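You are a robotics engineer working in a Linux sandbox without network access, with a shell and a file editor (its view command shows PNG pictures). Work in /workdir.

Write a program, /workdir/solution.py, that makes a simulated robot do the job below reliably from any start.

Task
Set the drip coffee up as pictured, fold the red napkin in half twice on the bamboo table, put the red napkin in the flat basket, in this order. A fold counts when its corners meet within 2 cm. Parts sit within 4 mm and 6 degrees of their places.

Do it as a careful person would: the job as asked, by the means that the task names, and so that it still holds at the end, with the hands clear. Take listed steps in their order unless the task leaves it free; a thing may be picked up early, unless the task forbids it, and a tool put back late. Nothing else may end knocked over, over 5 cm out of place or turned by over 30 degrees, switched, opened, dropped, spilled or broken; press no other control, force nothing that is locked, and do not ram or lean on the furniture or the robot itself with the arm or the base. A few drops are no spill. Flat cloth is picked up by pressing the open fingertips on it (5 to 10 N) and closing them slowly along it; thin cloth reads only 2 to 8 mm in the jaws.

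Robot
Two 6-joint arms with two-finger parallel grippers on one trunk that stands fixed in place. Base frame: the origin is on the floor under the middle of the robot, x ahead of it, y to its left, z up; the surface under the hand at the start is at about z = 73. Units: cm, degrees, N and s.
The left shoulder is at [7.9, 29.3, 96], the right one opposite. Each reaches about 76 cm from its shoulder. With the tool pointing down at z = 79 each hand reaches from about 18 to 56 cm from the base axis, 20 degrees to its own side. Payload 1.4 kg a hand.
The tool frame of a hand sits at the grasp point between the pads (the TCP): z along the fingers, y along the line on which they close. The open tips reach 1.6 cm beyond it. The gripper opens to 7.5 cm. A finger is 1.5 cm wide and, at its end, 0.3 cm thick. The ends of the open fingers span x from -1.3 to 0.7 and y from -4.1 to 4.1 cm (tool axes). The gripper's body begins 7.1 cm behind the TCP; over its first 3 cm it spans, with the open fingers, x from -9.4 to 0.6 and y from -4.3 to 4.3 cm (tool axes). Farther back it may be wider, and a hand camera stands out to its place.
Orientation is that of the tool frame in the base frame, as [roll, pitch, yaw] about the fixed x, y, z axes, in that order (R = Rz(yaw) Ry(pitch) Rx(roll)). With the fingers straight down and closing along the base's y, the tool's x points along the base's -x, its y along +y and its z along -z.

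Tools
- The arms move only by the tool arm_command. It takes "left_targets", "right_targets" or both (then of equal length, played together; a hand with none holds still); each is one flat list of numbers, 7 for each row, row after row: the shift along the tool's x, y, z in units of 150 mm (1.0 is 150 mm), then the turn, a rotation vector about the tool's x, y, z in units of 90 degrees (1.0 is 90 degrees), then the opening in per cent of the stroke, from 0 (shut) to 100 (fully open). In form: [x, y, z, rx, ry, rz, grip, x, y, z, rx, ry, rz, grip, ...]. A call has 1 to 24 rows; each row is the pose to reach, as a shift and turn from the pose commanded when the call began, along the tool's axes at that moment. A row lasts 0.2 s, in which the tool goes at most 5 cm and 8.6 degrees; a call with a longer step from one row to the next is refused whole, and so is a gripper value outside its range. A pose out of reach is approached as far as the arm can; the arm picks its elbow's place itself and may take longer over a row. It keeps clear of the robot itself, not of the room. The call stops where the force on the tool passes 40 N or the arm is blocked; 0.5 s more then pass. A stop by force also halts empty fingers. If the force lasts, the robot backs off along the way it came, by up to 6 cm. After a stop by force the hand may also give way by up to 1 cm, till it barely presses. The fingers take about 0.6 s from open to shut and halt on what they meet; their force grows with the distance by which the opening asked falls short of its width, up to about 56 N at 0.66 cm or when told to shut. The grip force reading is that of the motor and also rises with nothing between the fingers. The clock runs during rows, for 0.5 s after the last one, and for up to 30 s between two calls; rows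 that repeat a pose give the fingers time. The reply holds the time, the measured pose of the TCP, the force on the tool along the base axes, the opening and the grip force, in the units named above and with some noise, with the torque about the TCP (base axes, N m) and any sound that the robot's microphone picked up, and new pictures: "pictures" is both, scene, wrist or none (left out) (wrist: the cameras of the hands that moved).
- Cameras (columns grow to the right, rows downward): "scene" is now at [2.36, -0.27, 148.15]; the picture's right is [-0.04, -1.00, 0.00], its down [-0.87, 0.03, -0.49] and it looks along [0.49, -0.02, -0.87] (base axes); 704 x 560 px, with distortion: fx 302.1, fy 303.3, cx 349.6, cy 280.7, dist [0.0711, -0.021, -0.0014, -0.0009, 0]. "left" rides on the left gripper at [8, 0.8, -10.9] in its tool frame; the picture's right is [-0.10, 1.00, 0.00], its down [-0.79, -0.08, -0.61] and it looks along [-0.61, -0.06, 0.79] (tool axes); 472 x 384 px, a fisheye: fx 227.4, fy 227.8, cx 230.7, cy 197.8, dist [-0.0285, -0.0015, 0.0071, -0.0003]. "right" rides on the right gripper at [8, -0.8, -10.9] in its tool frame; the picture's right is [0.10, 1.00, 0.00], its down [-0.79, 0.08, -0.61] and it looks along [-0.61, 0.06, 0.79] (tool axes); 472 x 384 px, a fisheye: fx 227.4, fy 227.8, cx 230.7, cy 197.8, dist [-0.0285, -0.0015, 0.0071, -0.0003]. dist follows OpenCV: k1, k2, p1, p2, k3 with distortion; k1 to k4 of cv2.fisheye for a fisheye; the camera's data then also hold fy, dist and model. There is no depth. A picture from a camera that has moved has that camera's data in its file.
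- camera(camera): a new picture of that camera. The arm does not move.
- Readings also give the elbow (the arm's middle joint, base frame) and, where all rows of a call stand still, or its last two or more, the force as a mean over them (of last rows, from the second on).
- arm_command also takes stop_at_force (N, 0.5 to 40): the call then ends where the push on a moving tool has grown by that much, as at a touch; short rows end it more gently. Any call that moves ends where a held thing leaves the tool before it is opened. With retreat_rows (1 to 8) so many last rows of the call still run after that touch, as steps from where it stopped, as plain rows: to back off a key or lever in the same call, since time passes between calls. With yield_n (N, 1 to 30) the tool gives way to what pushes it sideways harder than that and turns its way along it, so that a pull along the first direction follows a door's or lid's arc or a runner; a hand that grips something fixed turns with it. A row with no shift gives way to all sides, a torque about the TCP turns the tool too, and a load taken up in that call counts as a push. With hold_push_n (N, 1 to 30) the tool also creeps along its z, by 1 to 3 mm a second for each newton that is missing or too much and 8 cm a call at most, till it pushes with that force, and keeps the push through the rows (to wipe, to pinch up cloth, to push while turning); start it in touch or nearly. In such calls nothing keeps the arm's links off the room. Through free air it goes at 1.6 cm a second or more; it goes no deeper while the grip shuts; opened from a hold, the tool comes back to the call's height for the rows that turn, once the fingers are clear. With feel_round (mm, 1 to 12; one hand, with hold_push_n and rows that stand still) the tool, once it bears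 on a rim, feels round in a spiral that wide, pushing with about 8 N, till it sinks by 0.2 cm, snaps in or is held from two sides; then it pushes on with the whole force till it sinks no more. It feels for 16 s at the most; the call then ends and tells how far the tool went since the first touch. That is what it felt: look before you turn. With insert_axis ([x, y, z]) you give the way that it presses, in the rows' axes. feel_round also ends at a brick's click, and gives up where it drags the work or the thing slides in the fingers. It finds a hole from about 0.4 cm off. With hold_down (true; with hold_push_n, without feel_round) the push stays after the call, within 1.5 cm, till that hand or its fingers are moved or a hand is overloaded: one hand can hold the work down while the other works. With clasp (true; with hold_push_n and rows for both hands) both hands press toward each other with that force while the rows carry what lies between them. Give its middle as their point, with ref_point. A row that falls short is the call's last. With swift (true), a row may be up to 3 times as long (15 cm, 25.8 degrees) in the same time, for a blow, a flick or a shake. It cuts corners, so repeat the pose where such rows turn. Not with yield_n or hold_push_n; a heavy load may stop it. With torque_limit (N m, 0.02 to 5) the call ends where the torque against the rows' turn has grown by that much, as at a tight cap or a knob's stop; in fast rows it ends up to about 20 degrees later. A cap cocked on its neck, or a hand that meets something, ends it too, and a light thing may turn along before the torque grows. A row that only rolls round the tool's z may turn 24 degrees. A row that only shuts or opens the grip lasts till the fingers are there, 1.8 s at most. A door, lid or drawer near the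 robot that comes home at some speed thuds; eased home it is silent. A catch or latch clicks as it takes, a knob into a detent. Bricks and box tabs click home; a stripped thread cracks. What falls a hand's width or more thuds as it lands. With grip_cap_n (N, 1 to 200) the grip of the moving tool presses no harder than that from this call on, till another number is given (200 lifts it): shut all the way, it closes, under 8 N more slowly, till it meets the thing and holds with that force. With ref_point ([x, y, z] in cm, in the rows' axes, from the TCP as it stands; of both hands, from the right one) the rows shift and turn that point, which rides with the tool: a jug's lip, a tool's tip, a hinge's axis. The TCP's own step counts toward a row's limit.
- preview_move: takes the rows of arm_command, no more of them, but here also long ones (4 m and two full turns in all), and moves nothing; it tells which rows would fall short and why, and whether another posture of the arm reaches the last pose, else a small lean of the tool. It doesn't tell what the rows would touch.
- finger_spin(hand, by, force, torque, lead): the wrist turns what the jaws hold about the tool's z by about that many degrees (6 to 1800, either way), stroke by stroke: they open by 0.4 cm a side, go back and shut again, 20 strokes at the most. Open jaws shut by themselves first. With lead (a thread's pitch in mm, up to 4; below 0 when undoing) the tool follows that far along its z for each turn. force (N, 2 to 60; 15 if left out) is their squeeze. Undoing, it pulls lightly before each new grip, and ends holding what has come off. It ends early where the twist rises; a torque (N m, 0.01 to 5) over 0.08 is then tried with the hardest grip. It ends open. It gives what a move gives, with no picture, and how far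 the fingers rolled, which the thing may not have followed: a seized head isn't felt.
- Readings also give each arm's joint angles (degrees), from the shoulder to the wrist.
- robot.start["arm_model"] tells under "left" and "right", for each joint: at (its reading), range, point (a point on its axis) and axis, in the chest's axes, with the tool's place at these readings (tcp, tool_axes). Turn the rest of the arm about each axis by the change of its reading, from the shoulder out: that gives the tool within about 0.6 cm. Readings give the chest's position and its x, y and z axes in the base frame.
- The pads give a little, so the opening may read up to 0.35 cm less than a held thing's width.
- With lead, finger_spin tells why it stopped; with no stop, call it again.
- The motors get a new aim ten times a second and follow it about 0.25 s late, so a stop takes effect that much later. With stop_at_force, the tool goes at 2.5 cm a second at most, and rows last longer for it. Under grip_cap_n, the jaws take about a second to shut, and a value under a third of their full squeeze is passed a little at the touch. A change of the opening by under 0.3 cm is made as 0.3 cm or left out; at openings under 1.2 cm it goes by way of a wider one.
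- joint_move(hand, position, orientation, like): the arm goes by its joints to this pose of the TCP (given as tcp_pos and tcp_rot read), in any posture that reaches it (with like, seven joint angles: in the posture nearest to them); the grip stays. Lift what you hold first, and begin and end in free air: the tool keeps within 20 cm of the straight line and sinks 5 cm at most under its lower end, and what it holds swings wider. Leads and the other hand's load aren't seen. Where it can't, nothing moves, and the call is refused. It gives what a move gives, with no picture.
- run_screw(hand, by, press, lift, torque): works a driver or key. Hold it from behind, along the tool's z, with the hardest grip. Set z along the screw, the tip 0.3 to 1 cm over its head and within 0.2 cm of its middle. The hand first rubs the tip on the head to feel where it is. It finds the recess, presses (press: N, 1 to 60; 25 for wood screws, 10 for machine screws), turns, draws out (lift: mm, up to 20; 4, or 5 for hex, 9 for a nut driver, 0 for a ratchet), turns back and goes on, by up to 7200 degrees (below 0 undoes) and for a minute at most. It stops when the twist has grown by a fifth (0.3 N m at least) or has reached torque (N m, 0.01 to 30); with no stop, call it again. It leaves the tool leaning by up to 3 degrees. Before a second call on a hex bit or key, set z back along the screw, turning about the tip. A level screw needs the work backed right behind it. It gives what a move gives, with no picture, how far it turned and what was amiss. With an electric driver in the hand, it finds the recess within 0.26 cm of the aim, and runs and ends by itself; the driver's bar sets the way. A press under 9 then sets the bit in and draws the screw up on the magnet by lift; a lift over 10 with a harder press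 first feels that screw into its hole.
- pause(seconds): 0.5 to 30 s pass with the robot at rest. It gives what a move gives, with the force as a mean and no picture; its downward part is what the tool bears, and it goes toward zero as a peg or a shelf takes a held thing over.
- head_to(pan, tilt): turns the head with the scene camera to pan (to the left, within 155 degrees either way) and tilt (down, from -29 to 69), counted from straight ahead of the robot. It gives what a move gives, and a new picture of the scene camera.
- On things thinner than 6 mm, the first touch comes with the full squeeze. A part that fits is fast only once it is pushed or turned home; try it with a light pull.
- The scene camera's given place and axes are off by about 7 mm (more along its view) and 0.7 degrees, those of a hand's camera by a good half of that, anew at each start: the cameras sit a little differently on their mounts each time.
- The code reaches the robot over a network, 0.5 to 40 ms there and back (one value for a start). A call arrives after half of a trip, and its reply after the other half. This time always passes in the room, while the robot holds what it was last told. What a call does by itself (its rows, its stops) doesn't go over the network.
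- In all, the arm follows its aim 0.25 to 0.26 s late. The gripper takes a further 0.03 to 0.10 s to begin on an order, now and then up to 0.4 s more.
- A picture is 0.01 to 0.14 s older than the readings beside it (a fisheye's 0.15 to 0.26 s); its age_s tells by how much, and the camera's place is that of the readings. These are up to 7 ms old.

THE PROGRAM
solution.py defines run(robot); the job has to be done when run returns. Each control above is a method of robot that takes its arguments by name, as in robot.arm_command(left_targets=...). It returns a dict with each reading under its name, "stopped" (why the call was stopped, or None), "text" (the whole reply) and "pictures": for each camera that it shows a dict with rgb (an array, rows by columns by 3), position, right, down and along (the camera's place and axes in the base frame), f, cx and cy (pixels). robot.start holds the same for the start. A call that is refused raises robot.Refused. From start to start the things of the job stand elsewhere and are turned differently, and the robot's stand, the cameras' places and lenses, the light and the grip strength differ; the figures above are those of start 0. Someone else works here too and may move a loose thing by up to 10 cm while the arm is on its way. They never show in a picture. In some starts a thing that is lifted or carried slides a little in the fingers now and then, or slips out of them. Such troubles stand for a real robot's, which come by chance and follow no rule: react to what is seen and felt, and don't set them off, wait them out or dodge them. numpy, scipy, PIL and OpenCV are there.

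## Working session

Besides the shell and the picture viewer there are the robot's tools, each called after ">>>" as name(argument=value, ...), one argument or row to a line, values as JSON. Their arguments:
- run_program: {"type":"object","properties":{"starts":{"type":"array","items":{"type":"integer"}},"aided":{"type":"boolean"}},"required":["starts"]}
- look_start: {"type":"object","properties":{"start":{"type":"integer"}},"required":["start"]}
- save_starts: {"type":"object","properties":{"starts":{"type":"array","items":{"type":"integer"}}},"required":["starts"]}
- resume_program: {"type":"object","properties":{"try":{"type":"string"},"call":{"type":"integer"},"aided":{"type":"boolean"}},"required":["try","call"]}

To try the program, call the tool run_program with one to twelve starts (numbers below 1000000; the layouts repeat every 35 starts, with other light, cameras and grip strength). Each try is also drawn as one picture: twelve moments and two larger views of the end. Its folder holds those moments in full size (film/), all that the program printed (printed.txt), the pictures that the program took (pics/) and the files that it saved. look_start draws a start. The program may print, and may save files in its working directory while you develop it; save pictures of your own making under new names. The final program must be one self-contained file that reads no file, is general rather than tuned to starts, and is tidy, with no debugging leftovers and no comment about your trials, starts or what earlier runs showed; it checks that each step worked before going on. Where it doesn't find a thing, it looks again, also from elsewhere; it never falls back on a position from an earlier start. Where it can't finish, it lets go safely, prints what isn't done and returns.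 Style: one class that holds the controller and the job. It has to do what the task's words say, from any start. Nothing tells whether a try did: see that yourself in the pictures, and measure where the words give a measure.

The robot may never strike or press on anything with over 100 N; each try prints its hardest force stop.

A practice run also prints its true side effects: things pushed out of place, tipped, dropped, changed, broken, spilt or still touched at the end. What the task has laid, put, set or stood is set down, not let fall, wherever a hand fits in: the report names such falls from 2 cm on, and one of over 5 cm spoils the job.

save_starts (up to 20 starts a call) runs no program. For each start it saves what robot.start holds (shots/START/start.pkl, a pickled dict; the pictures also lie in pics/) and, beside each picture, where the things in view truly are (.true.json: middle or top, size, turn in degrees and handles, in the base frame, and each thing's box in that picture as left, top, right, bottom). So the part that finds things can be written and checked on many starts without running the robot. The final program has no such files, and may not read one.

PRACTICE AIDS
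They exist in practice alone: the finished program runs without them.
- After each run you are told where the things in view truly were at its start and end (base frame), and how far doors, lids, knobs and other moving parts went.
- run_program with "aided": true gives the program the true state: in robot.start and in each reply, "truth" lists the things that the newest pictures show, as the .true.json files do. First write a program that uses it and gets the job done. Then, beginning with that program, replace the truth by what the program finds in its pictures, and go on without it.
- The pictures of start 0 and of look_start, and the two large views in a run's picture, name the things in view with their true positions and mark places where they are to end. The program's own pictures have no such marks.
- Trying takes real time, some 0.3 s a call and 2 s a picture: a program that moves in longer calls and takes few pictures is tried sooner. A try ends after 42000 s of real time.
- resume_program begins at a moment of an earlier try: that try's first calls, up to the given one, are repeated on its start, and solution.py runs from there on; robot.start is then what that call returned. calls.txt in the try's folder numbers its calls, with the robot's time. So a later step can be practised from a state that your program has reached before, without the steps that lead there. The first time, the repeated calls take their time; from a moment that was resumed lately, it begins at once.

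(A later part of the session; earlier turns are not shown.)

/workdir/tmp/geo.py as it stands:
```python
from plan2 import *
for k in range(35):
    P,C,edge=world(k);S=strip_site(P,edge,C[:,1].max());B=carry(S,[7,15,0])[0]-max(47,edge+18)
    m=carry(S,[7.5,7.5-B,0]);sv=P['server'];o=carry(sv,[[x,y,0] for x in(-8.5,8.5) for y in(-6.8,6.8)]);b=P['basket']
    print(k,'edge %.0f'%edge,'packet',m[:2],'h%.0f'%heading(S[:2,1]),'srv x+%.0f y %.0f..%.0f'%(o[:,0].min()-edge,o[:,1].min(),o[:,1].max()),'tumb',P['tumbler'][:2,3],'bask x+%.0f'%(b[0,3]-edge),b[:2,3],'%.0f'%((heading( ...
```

```bash
cd /workdir/tmp; sed -i 's/^from plan2 import \*/from mock import */' geo.py; python3 geo.py; cat ../src/60_coffee.py; sed -n 1,80p ../src/20_shapes.py
```

```text
0 edge 25 packet [40. 16.] h10 srv x+23 y -14..3 tumb [55. -2.] bask x+19 [ 44. -31.] -1
1 edge 30 packet [41.  6.] h10 srv x+24 y -30..-11 tumb [ 61. -16.] bask x+18 [ 48. -43.] -1
2 edge 30 packet [41. 15.] h10 srv x+24 y -14..4 tumb [61. -1.] bask x+16 [ 45. -33.] -9
3 edge 30 packet [41.  6.] h10 srv x+24 y -23..-4 tumb [ 61. -10.] bask x+24 [ 54. -38.] -2
4 edge 30 packet [41. 14.] h10 srv x+30 y -14..4 tumb [67. -1.] bask x+16 [ 46. -33.] 5
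5 edge 35 packet [46.  4.] h10 srv x+27 y -25..-5 tumb [ 70. -11.] bask x+19 [ 54. -43.] 0
6 edge 25 packet [40.  2.] h10 srv x+24 y -32..-14 tumb [ 56. -19.] bask x+18 [ 43. -47.] 5
7 edge 20 packet [40.  2.] h10 srv x+23 y -35..-14 tumb [ 51. -21.] bask x+16 [ 36. -48.] -1
8 edge 20 packet [40.  5.] h10 srv x+23 y -25..-6 tumb [ 50. -12.] bask x+18 [ 38. -38.] -3
9 edge 35 packet [46.  4.] h10 srv x+23 y -32..-16 tumb [ 64. -20.] bask x+19 [ 54. -48.] -4
10 edge 30 packet [41. 14.] h10 srv x+27 y -16..4 tumb [66. -2.] bask x+16 [ 46. -33.] -2
11 edge 25 packet [40. 14.] h10 srv x+23 y -17..2 tumb [55. -4.] bask x+17 [ 42. -33.] 2
12 edge 30 packet [41.  6.] h10 srv x+24 y -27..-9 tumb [ 61. -14.] bask x+16 [ 46. -42.] 0
13 edge 30 packet [41. 16.] h10 srv x+21 y -13..4 tumb [58. -1.] bask x+20 [ 50. -29.] 0
14 edge 30 packet [41.  6.] h10 srv x+23 y -22..-6 tumb [ 60. -10.] bask x+21 [ 51. -38.] -3
15 edge 30 packet [41. 16.] h10 srv x+24 y -13..5 tumb [61. -1.] bask x+25 [ 55. -33.] 2
16 edge 35 packet [46.  4.] h10 srv x+23 y -34..-16 tumb [ 66. -21.] bask x+20 [ 54. -48.] 7
17 edge 35 packet [46.  4.] h10 srv x+24 y -30..-13 tumb [ 66. -18.] bask x+16 [ 51. -43.] 4
18 edge 35 packet [46. 10.] h10 srv x+24 y -20..0 tumb [66. -6.] bask x+17 [ 52. -33.] 2
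19 edge 25 packet [40.  6.] h10 srv x+31 y -23..-5 tumb [ 62. -10.] bask x+16 [ 41. -37.] 0
20 edge 25 packet [40. 12.] h10 srv x+23 y -18..-0 tumb [54. -5.] bask x+13 [ 38. -33.] -1
21 edge 30 packet [41.  6.] h10 srv x+23 y -24..-6 tumb [ 60. -11.] bask x+18 [ 48. -42.] 5
22 edge 35 packet [46. 12.] h10 srv x+22 y -17..1 tumb [65. -5.] bask x+19 [ 54. -33.] -2
23 edge 30 packet [41.  6.] h10 srv x+26 y -31..-16 tumb [ 61. -24.] bask x+21 [ 51. -47.] 3
24 edge 35 packet [46.  4.] h10 srv x+23 y -29..-9 tumb [ 65. -16.] bask x+23 [ 58. -43.] 3
25 edge 35 packet [46. 10.] h10 srv x+23 y -20..-2 tumb [65. -7.] bask x+18 [ 52. -38.] 7
26 edge 25 packet [40.  3.] h10 srv x+23 y -27..-10 tumb [ 55. -15.] bask x+19 [ 44. -43.] 2
27 edge 35 packet [46.  4.] h10 srv x+25 y -30..-13 tumb [ 66. -25.] bask x+21 [ 55. -42.] 2
28 edge 30 packet [41. 18.] h10 srv x+24 y -12..7 tumb [61. -6.] bask x+30 [ 60. -28.] 8
29 edge 20 packet [40.  4.] h10 srv x+24 y -26..-9 tumb [ 50. -14.] bask x+20 [ 39. -43.] 1
30 edge 35 packet [46.  5.] h10 srv x+24 y -24..-6 tumb [ 66. -12.] bask x+18 [ 53. -37.] -2
31 edge 35 packet [46.  4.] h10 srv x+26 y -25..-7 tumb [ 68. -12.] bask x+18 [ 52. -42.] -2
32 edge 30 packet [41.  7.] h10 srv x+26 y -22..-4 tumb [64. -9.] bask x+16 [ 46. -37.] 0
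33 edge 25 packet [40.  2.] h10 srv x+29 y -30..-13 tumb [ 61. -18.] bask x+17 [ 41. -43.] 5
34 edge 30 packet [41.  7.] h10 srv x+24 y -22..-5 tumb [ 60. -10.] bask x+17 [ 46. -38.] -4

    # ------------------------------------------------------------ the coffee

    def off_seat(self, name, aside=(0, 0, 0)):
        """A part's distance from its place, or from a spot aside of it, level and in height, and its tilt."""
        miss = invert(shift(*aside) @ seat(name, self.poses())) @ self.pose(name)
        return norm(miss[:2, 3]), miss[2, 3], np.degrees(np.arccos(min(miss[2, 2], 1)))

    def sunk(self, name):
        """Whether the press has dipped into the cup, where little of it shows."""
        if name != 'press' or 'phin' not in self.anchor:
            return False
        level, height, _ = self.off_seat(name)
        return level < 1.5 and height < STACKING[name][2] + 0.8

    def between_pads(self, hand, name, x):
        held = invert(self.tool(hand, x)) @ self.pose(name, x)
        return np.array([carry(held, [0, 0, GRIPS[name][1] + 1])[1] / 0.06, held[1, 2] / np.radians(0.7)])

    def holds(self, hand, width):
        return abs(self.reading[hand + '_finger_gap'] - width) < 0.7

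    def withdraw(self, hand, rise, **options):
        """Draws a hand back from a thing: upward, and along the fingers where they lean."""
        start = self.tool(hand)
        back = -start[:3, 2] * [1, 1, 0]
        self.go(hand, shift(*(back * rise * 0.7)) @ shift(z=rise) @ start, speed=1.5, **options)

    def grasp(self, name, hand, grip, width, above):
        """Comes down on a thing and closes the fingers on it; grip gives the hand's pose from the thing's."""
        def goal(rise=0.0):
            return shift(z=rise) @ grip(self.pose(name))

        self.park('left' if hand == 'right' else 'right')
        planned = self.pose(name)[:3, 3]
        self.travel(hand, goal(above), gap=opening(width), look=True)
        if name in self.missed or norm(self.pose(name)[:3, 3] - planned) > 1.5:
            raise RuntimeError(f'the {name} has been moved')
        self.go(hand, goal(above), goal(0.3), speed=1.5, look=True)
        for _ in range(5):
            if name not in self.missed and (abs(goal() - self.tool(hand))[:3, 3] < [0.2, 0.2, 0.3]).all():
                break
            self.nudge(hand, goal(), look=True)
        if name in self.missed or norm((goal() - self.tool(hand))[:3, 3]) > 0.7:
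            raise RuntimeError(f'the {name} is not between the fingers')
        self.fingers(hand, width + 0.5, 2, grip_cap_n=GRIP_FORCE)
        self.fingers(hand, 0, 1, grip_cap_n=GRIP_FORCE)
        if not self.holds(hand, width):
            raise RuntimeError(f'the fingers missed the {name}')

    def take(self, name, hand, lean, yaw):
        """Grips a part and lifts it a little."""
        width, height = GRIPS[name]
        self.grasp(name, hand, lambda pose: grip_pose(name, pose[:3, 3], yaw, lean), width, HEIGHTS[name] - height + 3)
        self.origin = self.pose(name)[:3, 3], yaw
        self.forget(name, 1, [0.15, 0.15, 0.03, 1.5, 1.5, 0])
        self.learn(lambda x: self.between_pads(hand, name, x), hand, name)
        self.hand_over(name, hand)
        self.go(hand, shift(z=2) @ self.tool(hand), speed=1.0, look=True)

    def holding_at(self, hand, foot, yaw):
        """The hand's pose that has the held part upright at foot."""
        back = invert(self.load(hand)[1])
        return shift(*foot) @ turn(2, yaw + 90 - heading(back[:2, 1])) @ back

    def let_go(self, name, hand, rest):
        """Opens the fingers on a part that should come to rest at the given pose, and looks at it."""
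        self.fingers(hand, GRIPS[name][0] + 0.5, 3)
        self.put(name, rest, [0.12, 0.12, 0.1, 1.5, 1.5, 0])
        self.missed.discard(name)
        self.fingers(hand, min(GRIPS[name][0] + 1.3, STROKE), 2, look=True)
        self.withdraw(hand, HEIGHTS[name] - GRIPS[name][1] + 2, look=True)

    def set_down(self, name, hand, yaw):
        """Brings the held part over its place, lowers it in and lets go.

        The hand's camera tells least how far away the part is, so further tries aim a little nearer and farther.
        """
        depth, aside = STACKING[name][2], np.zeros(3)

        def over(rise):
            return self.holding_at(hand, seat(name, self.poses())[:3, 3] + aside + [0, 0, rise], yaw)

        def step(rise, wiggle=0.0):
            for support in supports(name):
                self.loosen(support, 0.02 + wiggle / 5, 0.15)
            self.nudge(hand, over(rise), wiggle, look=True)
            return self.off_seat(name, aside)[:2]

        self.travel(hand, over(depth + 2), supports(name), speed=2.0, look=True)
        if 'server' in self.missed:
            self.survey()
            self.travel(hand, over(depth + 2), supports(name), speed=2.0, look=True)
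        for attempt, farther in enumerate((0, -0.2, 0.2, 0, -0.4, 0.4)):
            aside = farther * turn(2, yaw)[:3, 0]
            level, height, _ = self.off_seat(name, aside)
            for _ in range(7):
                if level < 0.1 and depth + 0.15 < height < depth + 1.0:
                    break
                level, height = step(max(depth + 0.6, height - 0.7))
            stalls = 0
            while height > (0.5 if name == 'press' else 0.15) and stalls < (1 if height < 0.3 else 3):
                before = height
                level, height = step(max(height - 0.9, -0.2), (0.2 + 0.04 * attempt) * stalls)
                stalls += height > before - 0.12
            if height < max(0.35, depth / 4):
                break
            self.go(hand, shift(z=max(depth + 1 - height, 0.8)) @ self.tool(hand), speed=0.7, look=True)
        else:
            raise RuntimeError(f'the {name} does not go into its place')
        self.let_go(name, hand, seat(name, self.poses()))

    def stand(self, name, hand, foot, yaw):
        """Stands a held part on a free spot."""
        self.travel(hand, self.holding_at(hand, foot + [0, 0, 1.5], yaw), speed=2.0, look=True)
        for _ in range(5):
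            if self.pose(name)[2, 3] > foot[2] + 0.15:
                self.nudge(hand, self.holding_at(hand, foot, yaw), look=True)
        self.let_go(name, hand, shift(*self.pose(name)[:2, 3], foot[2]))

    def set_aside(self, name):
        foot, hand, lean, yaw_up, yaw_down = plan_aside(name, self.poses(), self.cloth, self.edge)
        self.take(name, hand, lean, yaw_up)
        self.stand(name, hand, foot, yaw_down)

    def slide_server(self, way, hand, width, grip):
        """Grips a ring of the empty server and slides it over the table."""
        self.grasp('server', hand, lambda pose: pose @ grip, width, 4)
        self.put('server', way[-1], [0.8, 0.8, 0.02, 0.1, 0.1, 5])
        self.go(hand, *(pose @ grip for pose in way[1:]), speed=0.7)
        self.fingers(hand, opening(width))
        self.withdraw(hand, 4, look=True)
        self.survey()

    def make_room(self):
        """Brings the empty server's rings within easy reach; the part nearest to it may have to give way."""
        for _ in range(3):
            poses = self.poses()
            merit = seating_merit(poses)
            slide = plan_slide(poses, self.cloth, merit + 0.6 if merit > 0 else 2) if merit < 2.8 else None
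            if slide:
                self.slide_server(*slide)
            elif merit > 0:
                return
            else:
                self.set_aside(min(STACKING, key=lambda name: norm((poses[name] - poses['server'])[:3, 3])))
        if seating_merit(self.poses()) < 0:
            raise RuntimeError('the server is out of reach')

    def place(self, name):
        def plan():
            return plan_part(name, self.poses(), seat(name, self.poses())[:3, 3])

        merit, hand, lean, yaw_up, yaw_down = plan()
        if merit < 0:
            self.set_aside(name)
            merit, hand, lean, yaw_up, yaw_down = plan()
        if merit < 0:
            raise RuntimeError(f'there is no room to handle the {name}')
        self.take(name, hand, lean, yaw_up)
        self.set_down(name, hand, yaw_down)
        level, height, tilt = self.off_seat(name)
        if level > 0.3 or abs(height) > 0.35 or tilt > 4 or name in self.missed:
            raise RuntimeError(f'the {name} does not sit in its place')
        self.placed.append(name)


# ---------------------------------------------------------------- what the things look like

# How an edge shows: its kind, the weights of brightness, blueness and redness, and its half width.
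STEP, RIDGE, CONTRAST, LEANING = range(4)
DARK = (STEP, 1.0, 0, 0, 0.06)
STEEL = (LEANING, 0.5, -1.6, 0.6, 0.08)
GLASS = (STEP, 0, -2.5, 2.5, 0.1)
GLASS_RIM = (RIDGE, 0.3, 1.5, -1.5, 0.25)
GREEN = (LEANING, 0.5, -0.5, 3.0, 0.14)
GREEN_RIM = (RIDGE, 0.3, 0, -2.5, 0.28)
WHITE_RIM = (RIDGE, 0.8, 0.4, 0, 0.25)
SKYLINE = (CONTRAST, 0.8, 0.5, 0.5, 0.08)
GROOVE = (RIDGE, -2.5, 0, 0, 0.3)
WICKER = (STEP, 1.3, 0, 0, 0.15)
ANY = (CONTRAST, 0.8, 1.0, 1.0, 0.08)
PINK = (STEP, 0, -1.5, -1.05, 0.15)
# The slopes of the line of sight between which an edge shows, where they aren't the usual ones.
SLOPES = {GREEN_RIM: (0.2, 1), SKYLINE: (-0.05, 0.2)}

# The rings on the server, as x, y and inner radius in its own frame.
SEATS = {'tumbler': (-3.69, 0.0, 2.55), 'pot': (4.81, 3.6, 2.0), 'tea': (4.81, -3.6, 1.63)}
BOARD, RING_TOP, RING_WALL = 1.2, 1.9, 0.44

# Level edges: look, the half that shows (1 near, -1 far, 0 both), radius, height, and, where they
# aren't zero, the middle and half the straight lengths. Each thing's origin is under its middle.
RINGS = {
    'server': [(DARK, 1, 2.03, 0.0, 0, 0, 6.43, 4.69), (DARK, -1, 2.05, 1.03, 0, 0, 6.4, 4.73)]
    + [(GROOVE, 1, r + RING_WALL, 1.44, x, y) for x, y, r in SEATS.values()]
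    + [(GROOVE, -1, r, 1.54, x, y) for x, y, r in SEATS.values()],
    'basket': [(WICKER, 1, 1.7, 0.16, 0, 0, 8.23, 8.23), (WICKER, -1, 1.45, 2.15, 0, 0, 8.3, 8.3)],
    'phin': [(DARK, 0, 2.44, 6.05), (STEEL, 0, 3.68, 0.81)],
    'tea': [(WHITE_RIM, 0, 2.24, 4.13), (ANY, 1, 1.64, 0.05)],
    'pot': [(GREEN_RIM, 0, 1.94, 4.48), (SKYLINE, -1, 2.0, 4.6), (GREEN, 1, 1.8, -0.05)],
    'lid': [(STEEL, 0, 2.9, 0.73), (DARK, -1, 0.74, 2.91), (DARK, 1, 0.74, 1.65)],
    'press': [(STEEL, 0, 2.29, 0.27)],
    'tumbler': [(GLASS_RIM, 0, 2.64, 7.7), (GLASS, 0, 2.17, 0.73), (GLASS, 1, 2.46, 0.07)],
}
# Side walls: look, then radius and height at the bottom and at the top.
WALLS = {
    'phin': [(ANY, 2.72, 1.4, 2.72, 5.2)],
    'tea': [(ANY, 2.08, 2.2, 2.32, 3.7)],
    'pot': [(GREEN, 1.89, 0.5, 2.02, 4.0)],
    'lid': [(DARK, 0.74, 1.7, 0.74, 2.9)],
    'press': [(ANY, 0.61, 2.8, 0.61, 3.9)],
    'tumbler': [(GLASS, 2.52, 1.0, 2.78, 7.3)],
}
# The open napkin's corners, counter-clockwise from the near left, and how far the hem after each bows out.
CORNERS = np.array([[-15.44, 15.12, 0.15], [-14.91, -15.12, 0.15], [15.45, -15.12, 0.15], [14.9, 15.12, 0.15]])
BOWS = [[-0.39, -0.83, -1.17, -1.25, -1.12, -1.0, -0.96, -1.0, -0.94, -0.69, -0.31],
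        [-0.11, -0.21, -0.12, 0.11, 0.39, 0.61, 0.63, 0.46, 0.2, 0.1, 0.02],
        [-0.03, -0.07, -0.04, 0.2, 0.57, 0.75, 0.7, 0.42, 0.15, 0.06, 0.06],
        [-0.36, -0.68, -0.84, -0.82, -0.64, -0.54, -0.47, -0.5, -0.55, -0.44, -0.24]]
# Rings of known colour: radius, height, brightness, and blueness and redness beyond the table's.
COLOURS = {
    'server': [(2.0, 1.0, 0.4, -0.05, 0.15), (5.5, 1.0, 0.4, -0.03, 0.13)],
    'basket': [(3.0, 0.4, 0.72, -0.05, 0.02), (6.0, 0.4, 0.72, -0.05, 0.02)],
    'phin': [(0.7, 6.0, 0.19, 0.29, -0.06), (1.6, 6.0, 0.19, 0.29, -0.06)],
    'tea': [(0.9, 3.3, 0.73, -0.3, -0.03), (1.4, 3.3, 0.73, -0.22, -0.03)],
    'pot': [(0.8, 3.8, 1.13, 0.23, -0.12), (1.94, 4.4, 0.92, 0.19, -0.14)],
    'lid': [(0.1, 2.5, 0.25, 0.34, -0.13), (2.1, 0.9, 0.7, 0.32, -0.12)],
    'press': [(0.1, 2.0, 0.68, 0.3, -0.11), (1.5, 0.3, 0.7, 0.33, -0.13)],
    'tumbler': [(1.2, 0.8, 0.87, 0.11, -0.07), (1.5, 3.5, 0.9, 0.11, -0.08)],
}
# The room that each part takes, as cylinders: radius, bottom and top.
BODIES = {
    'tumbler': [(2.8, 0, 7.8)],
    'phin': [(2.7, 0, 6.1), (3.7, 0.5, 0.8)],
    'press': [(2.25, 0, 0.2), (0.25, 0, 2.7), (0.6, 2.7, 4.0)],
    'lid': [(2.9, 0, 0.7), (1.8, 0, 1.2), (0.7, 0, 3.1)],
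    'pot': [(2.08, 0, 4.6)],
    'tea': [(1.55, 0, 1.5), (2.05, 1.5, 3.0), (2.33, 3.0, 4.2)],
}
HEIGHTS = {name: max(top for _, _, top in body) for name, body in BODIES.items()}
# A finger's outer edge on the camera's side and its inner edge on the far side, from the pad outward.
FINGER_BACK = np.array([[0.49, 0.33, 1.27], [0.5, 0.5, 0.37], [0.51, 0.64, -0.63], [0.52, 0.91, -1.63],
                        [0.54, 1.34, -2.63], [0.55, 1.74, -3.63], [0.56, 2.15, -4.63]])
FINGER_FACE = np.array([[-0.46, -0.02, 1.37], [-1.59, 0.02, 0.47], [-2.68, 0.08, -0.73], [-3.66, 0.14, -1.93],
                        [-4.7, 0.2, -3.13]])
```

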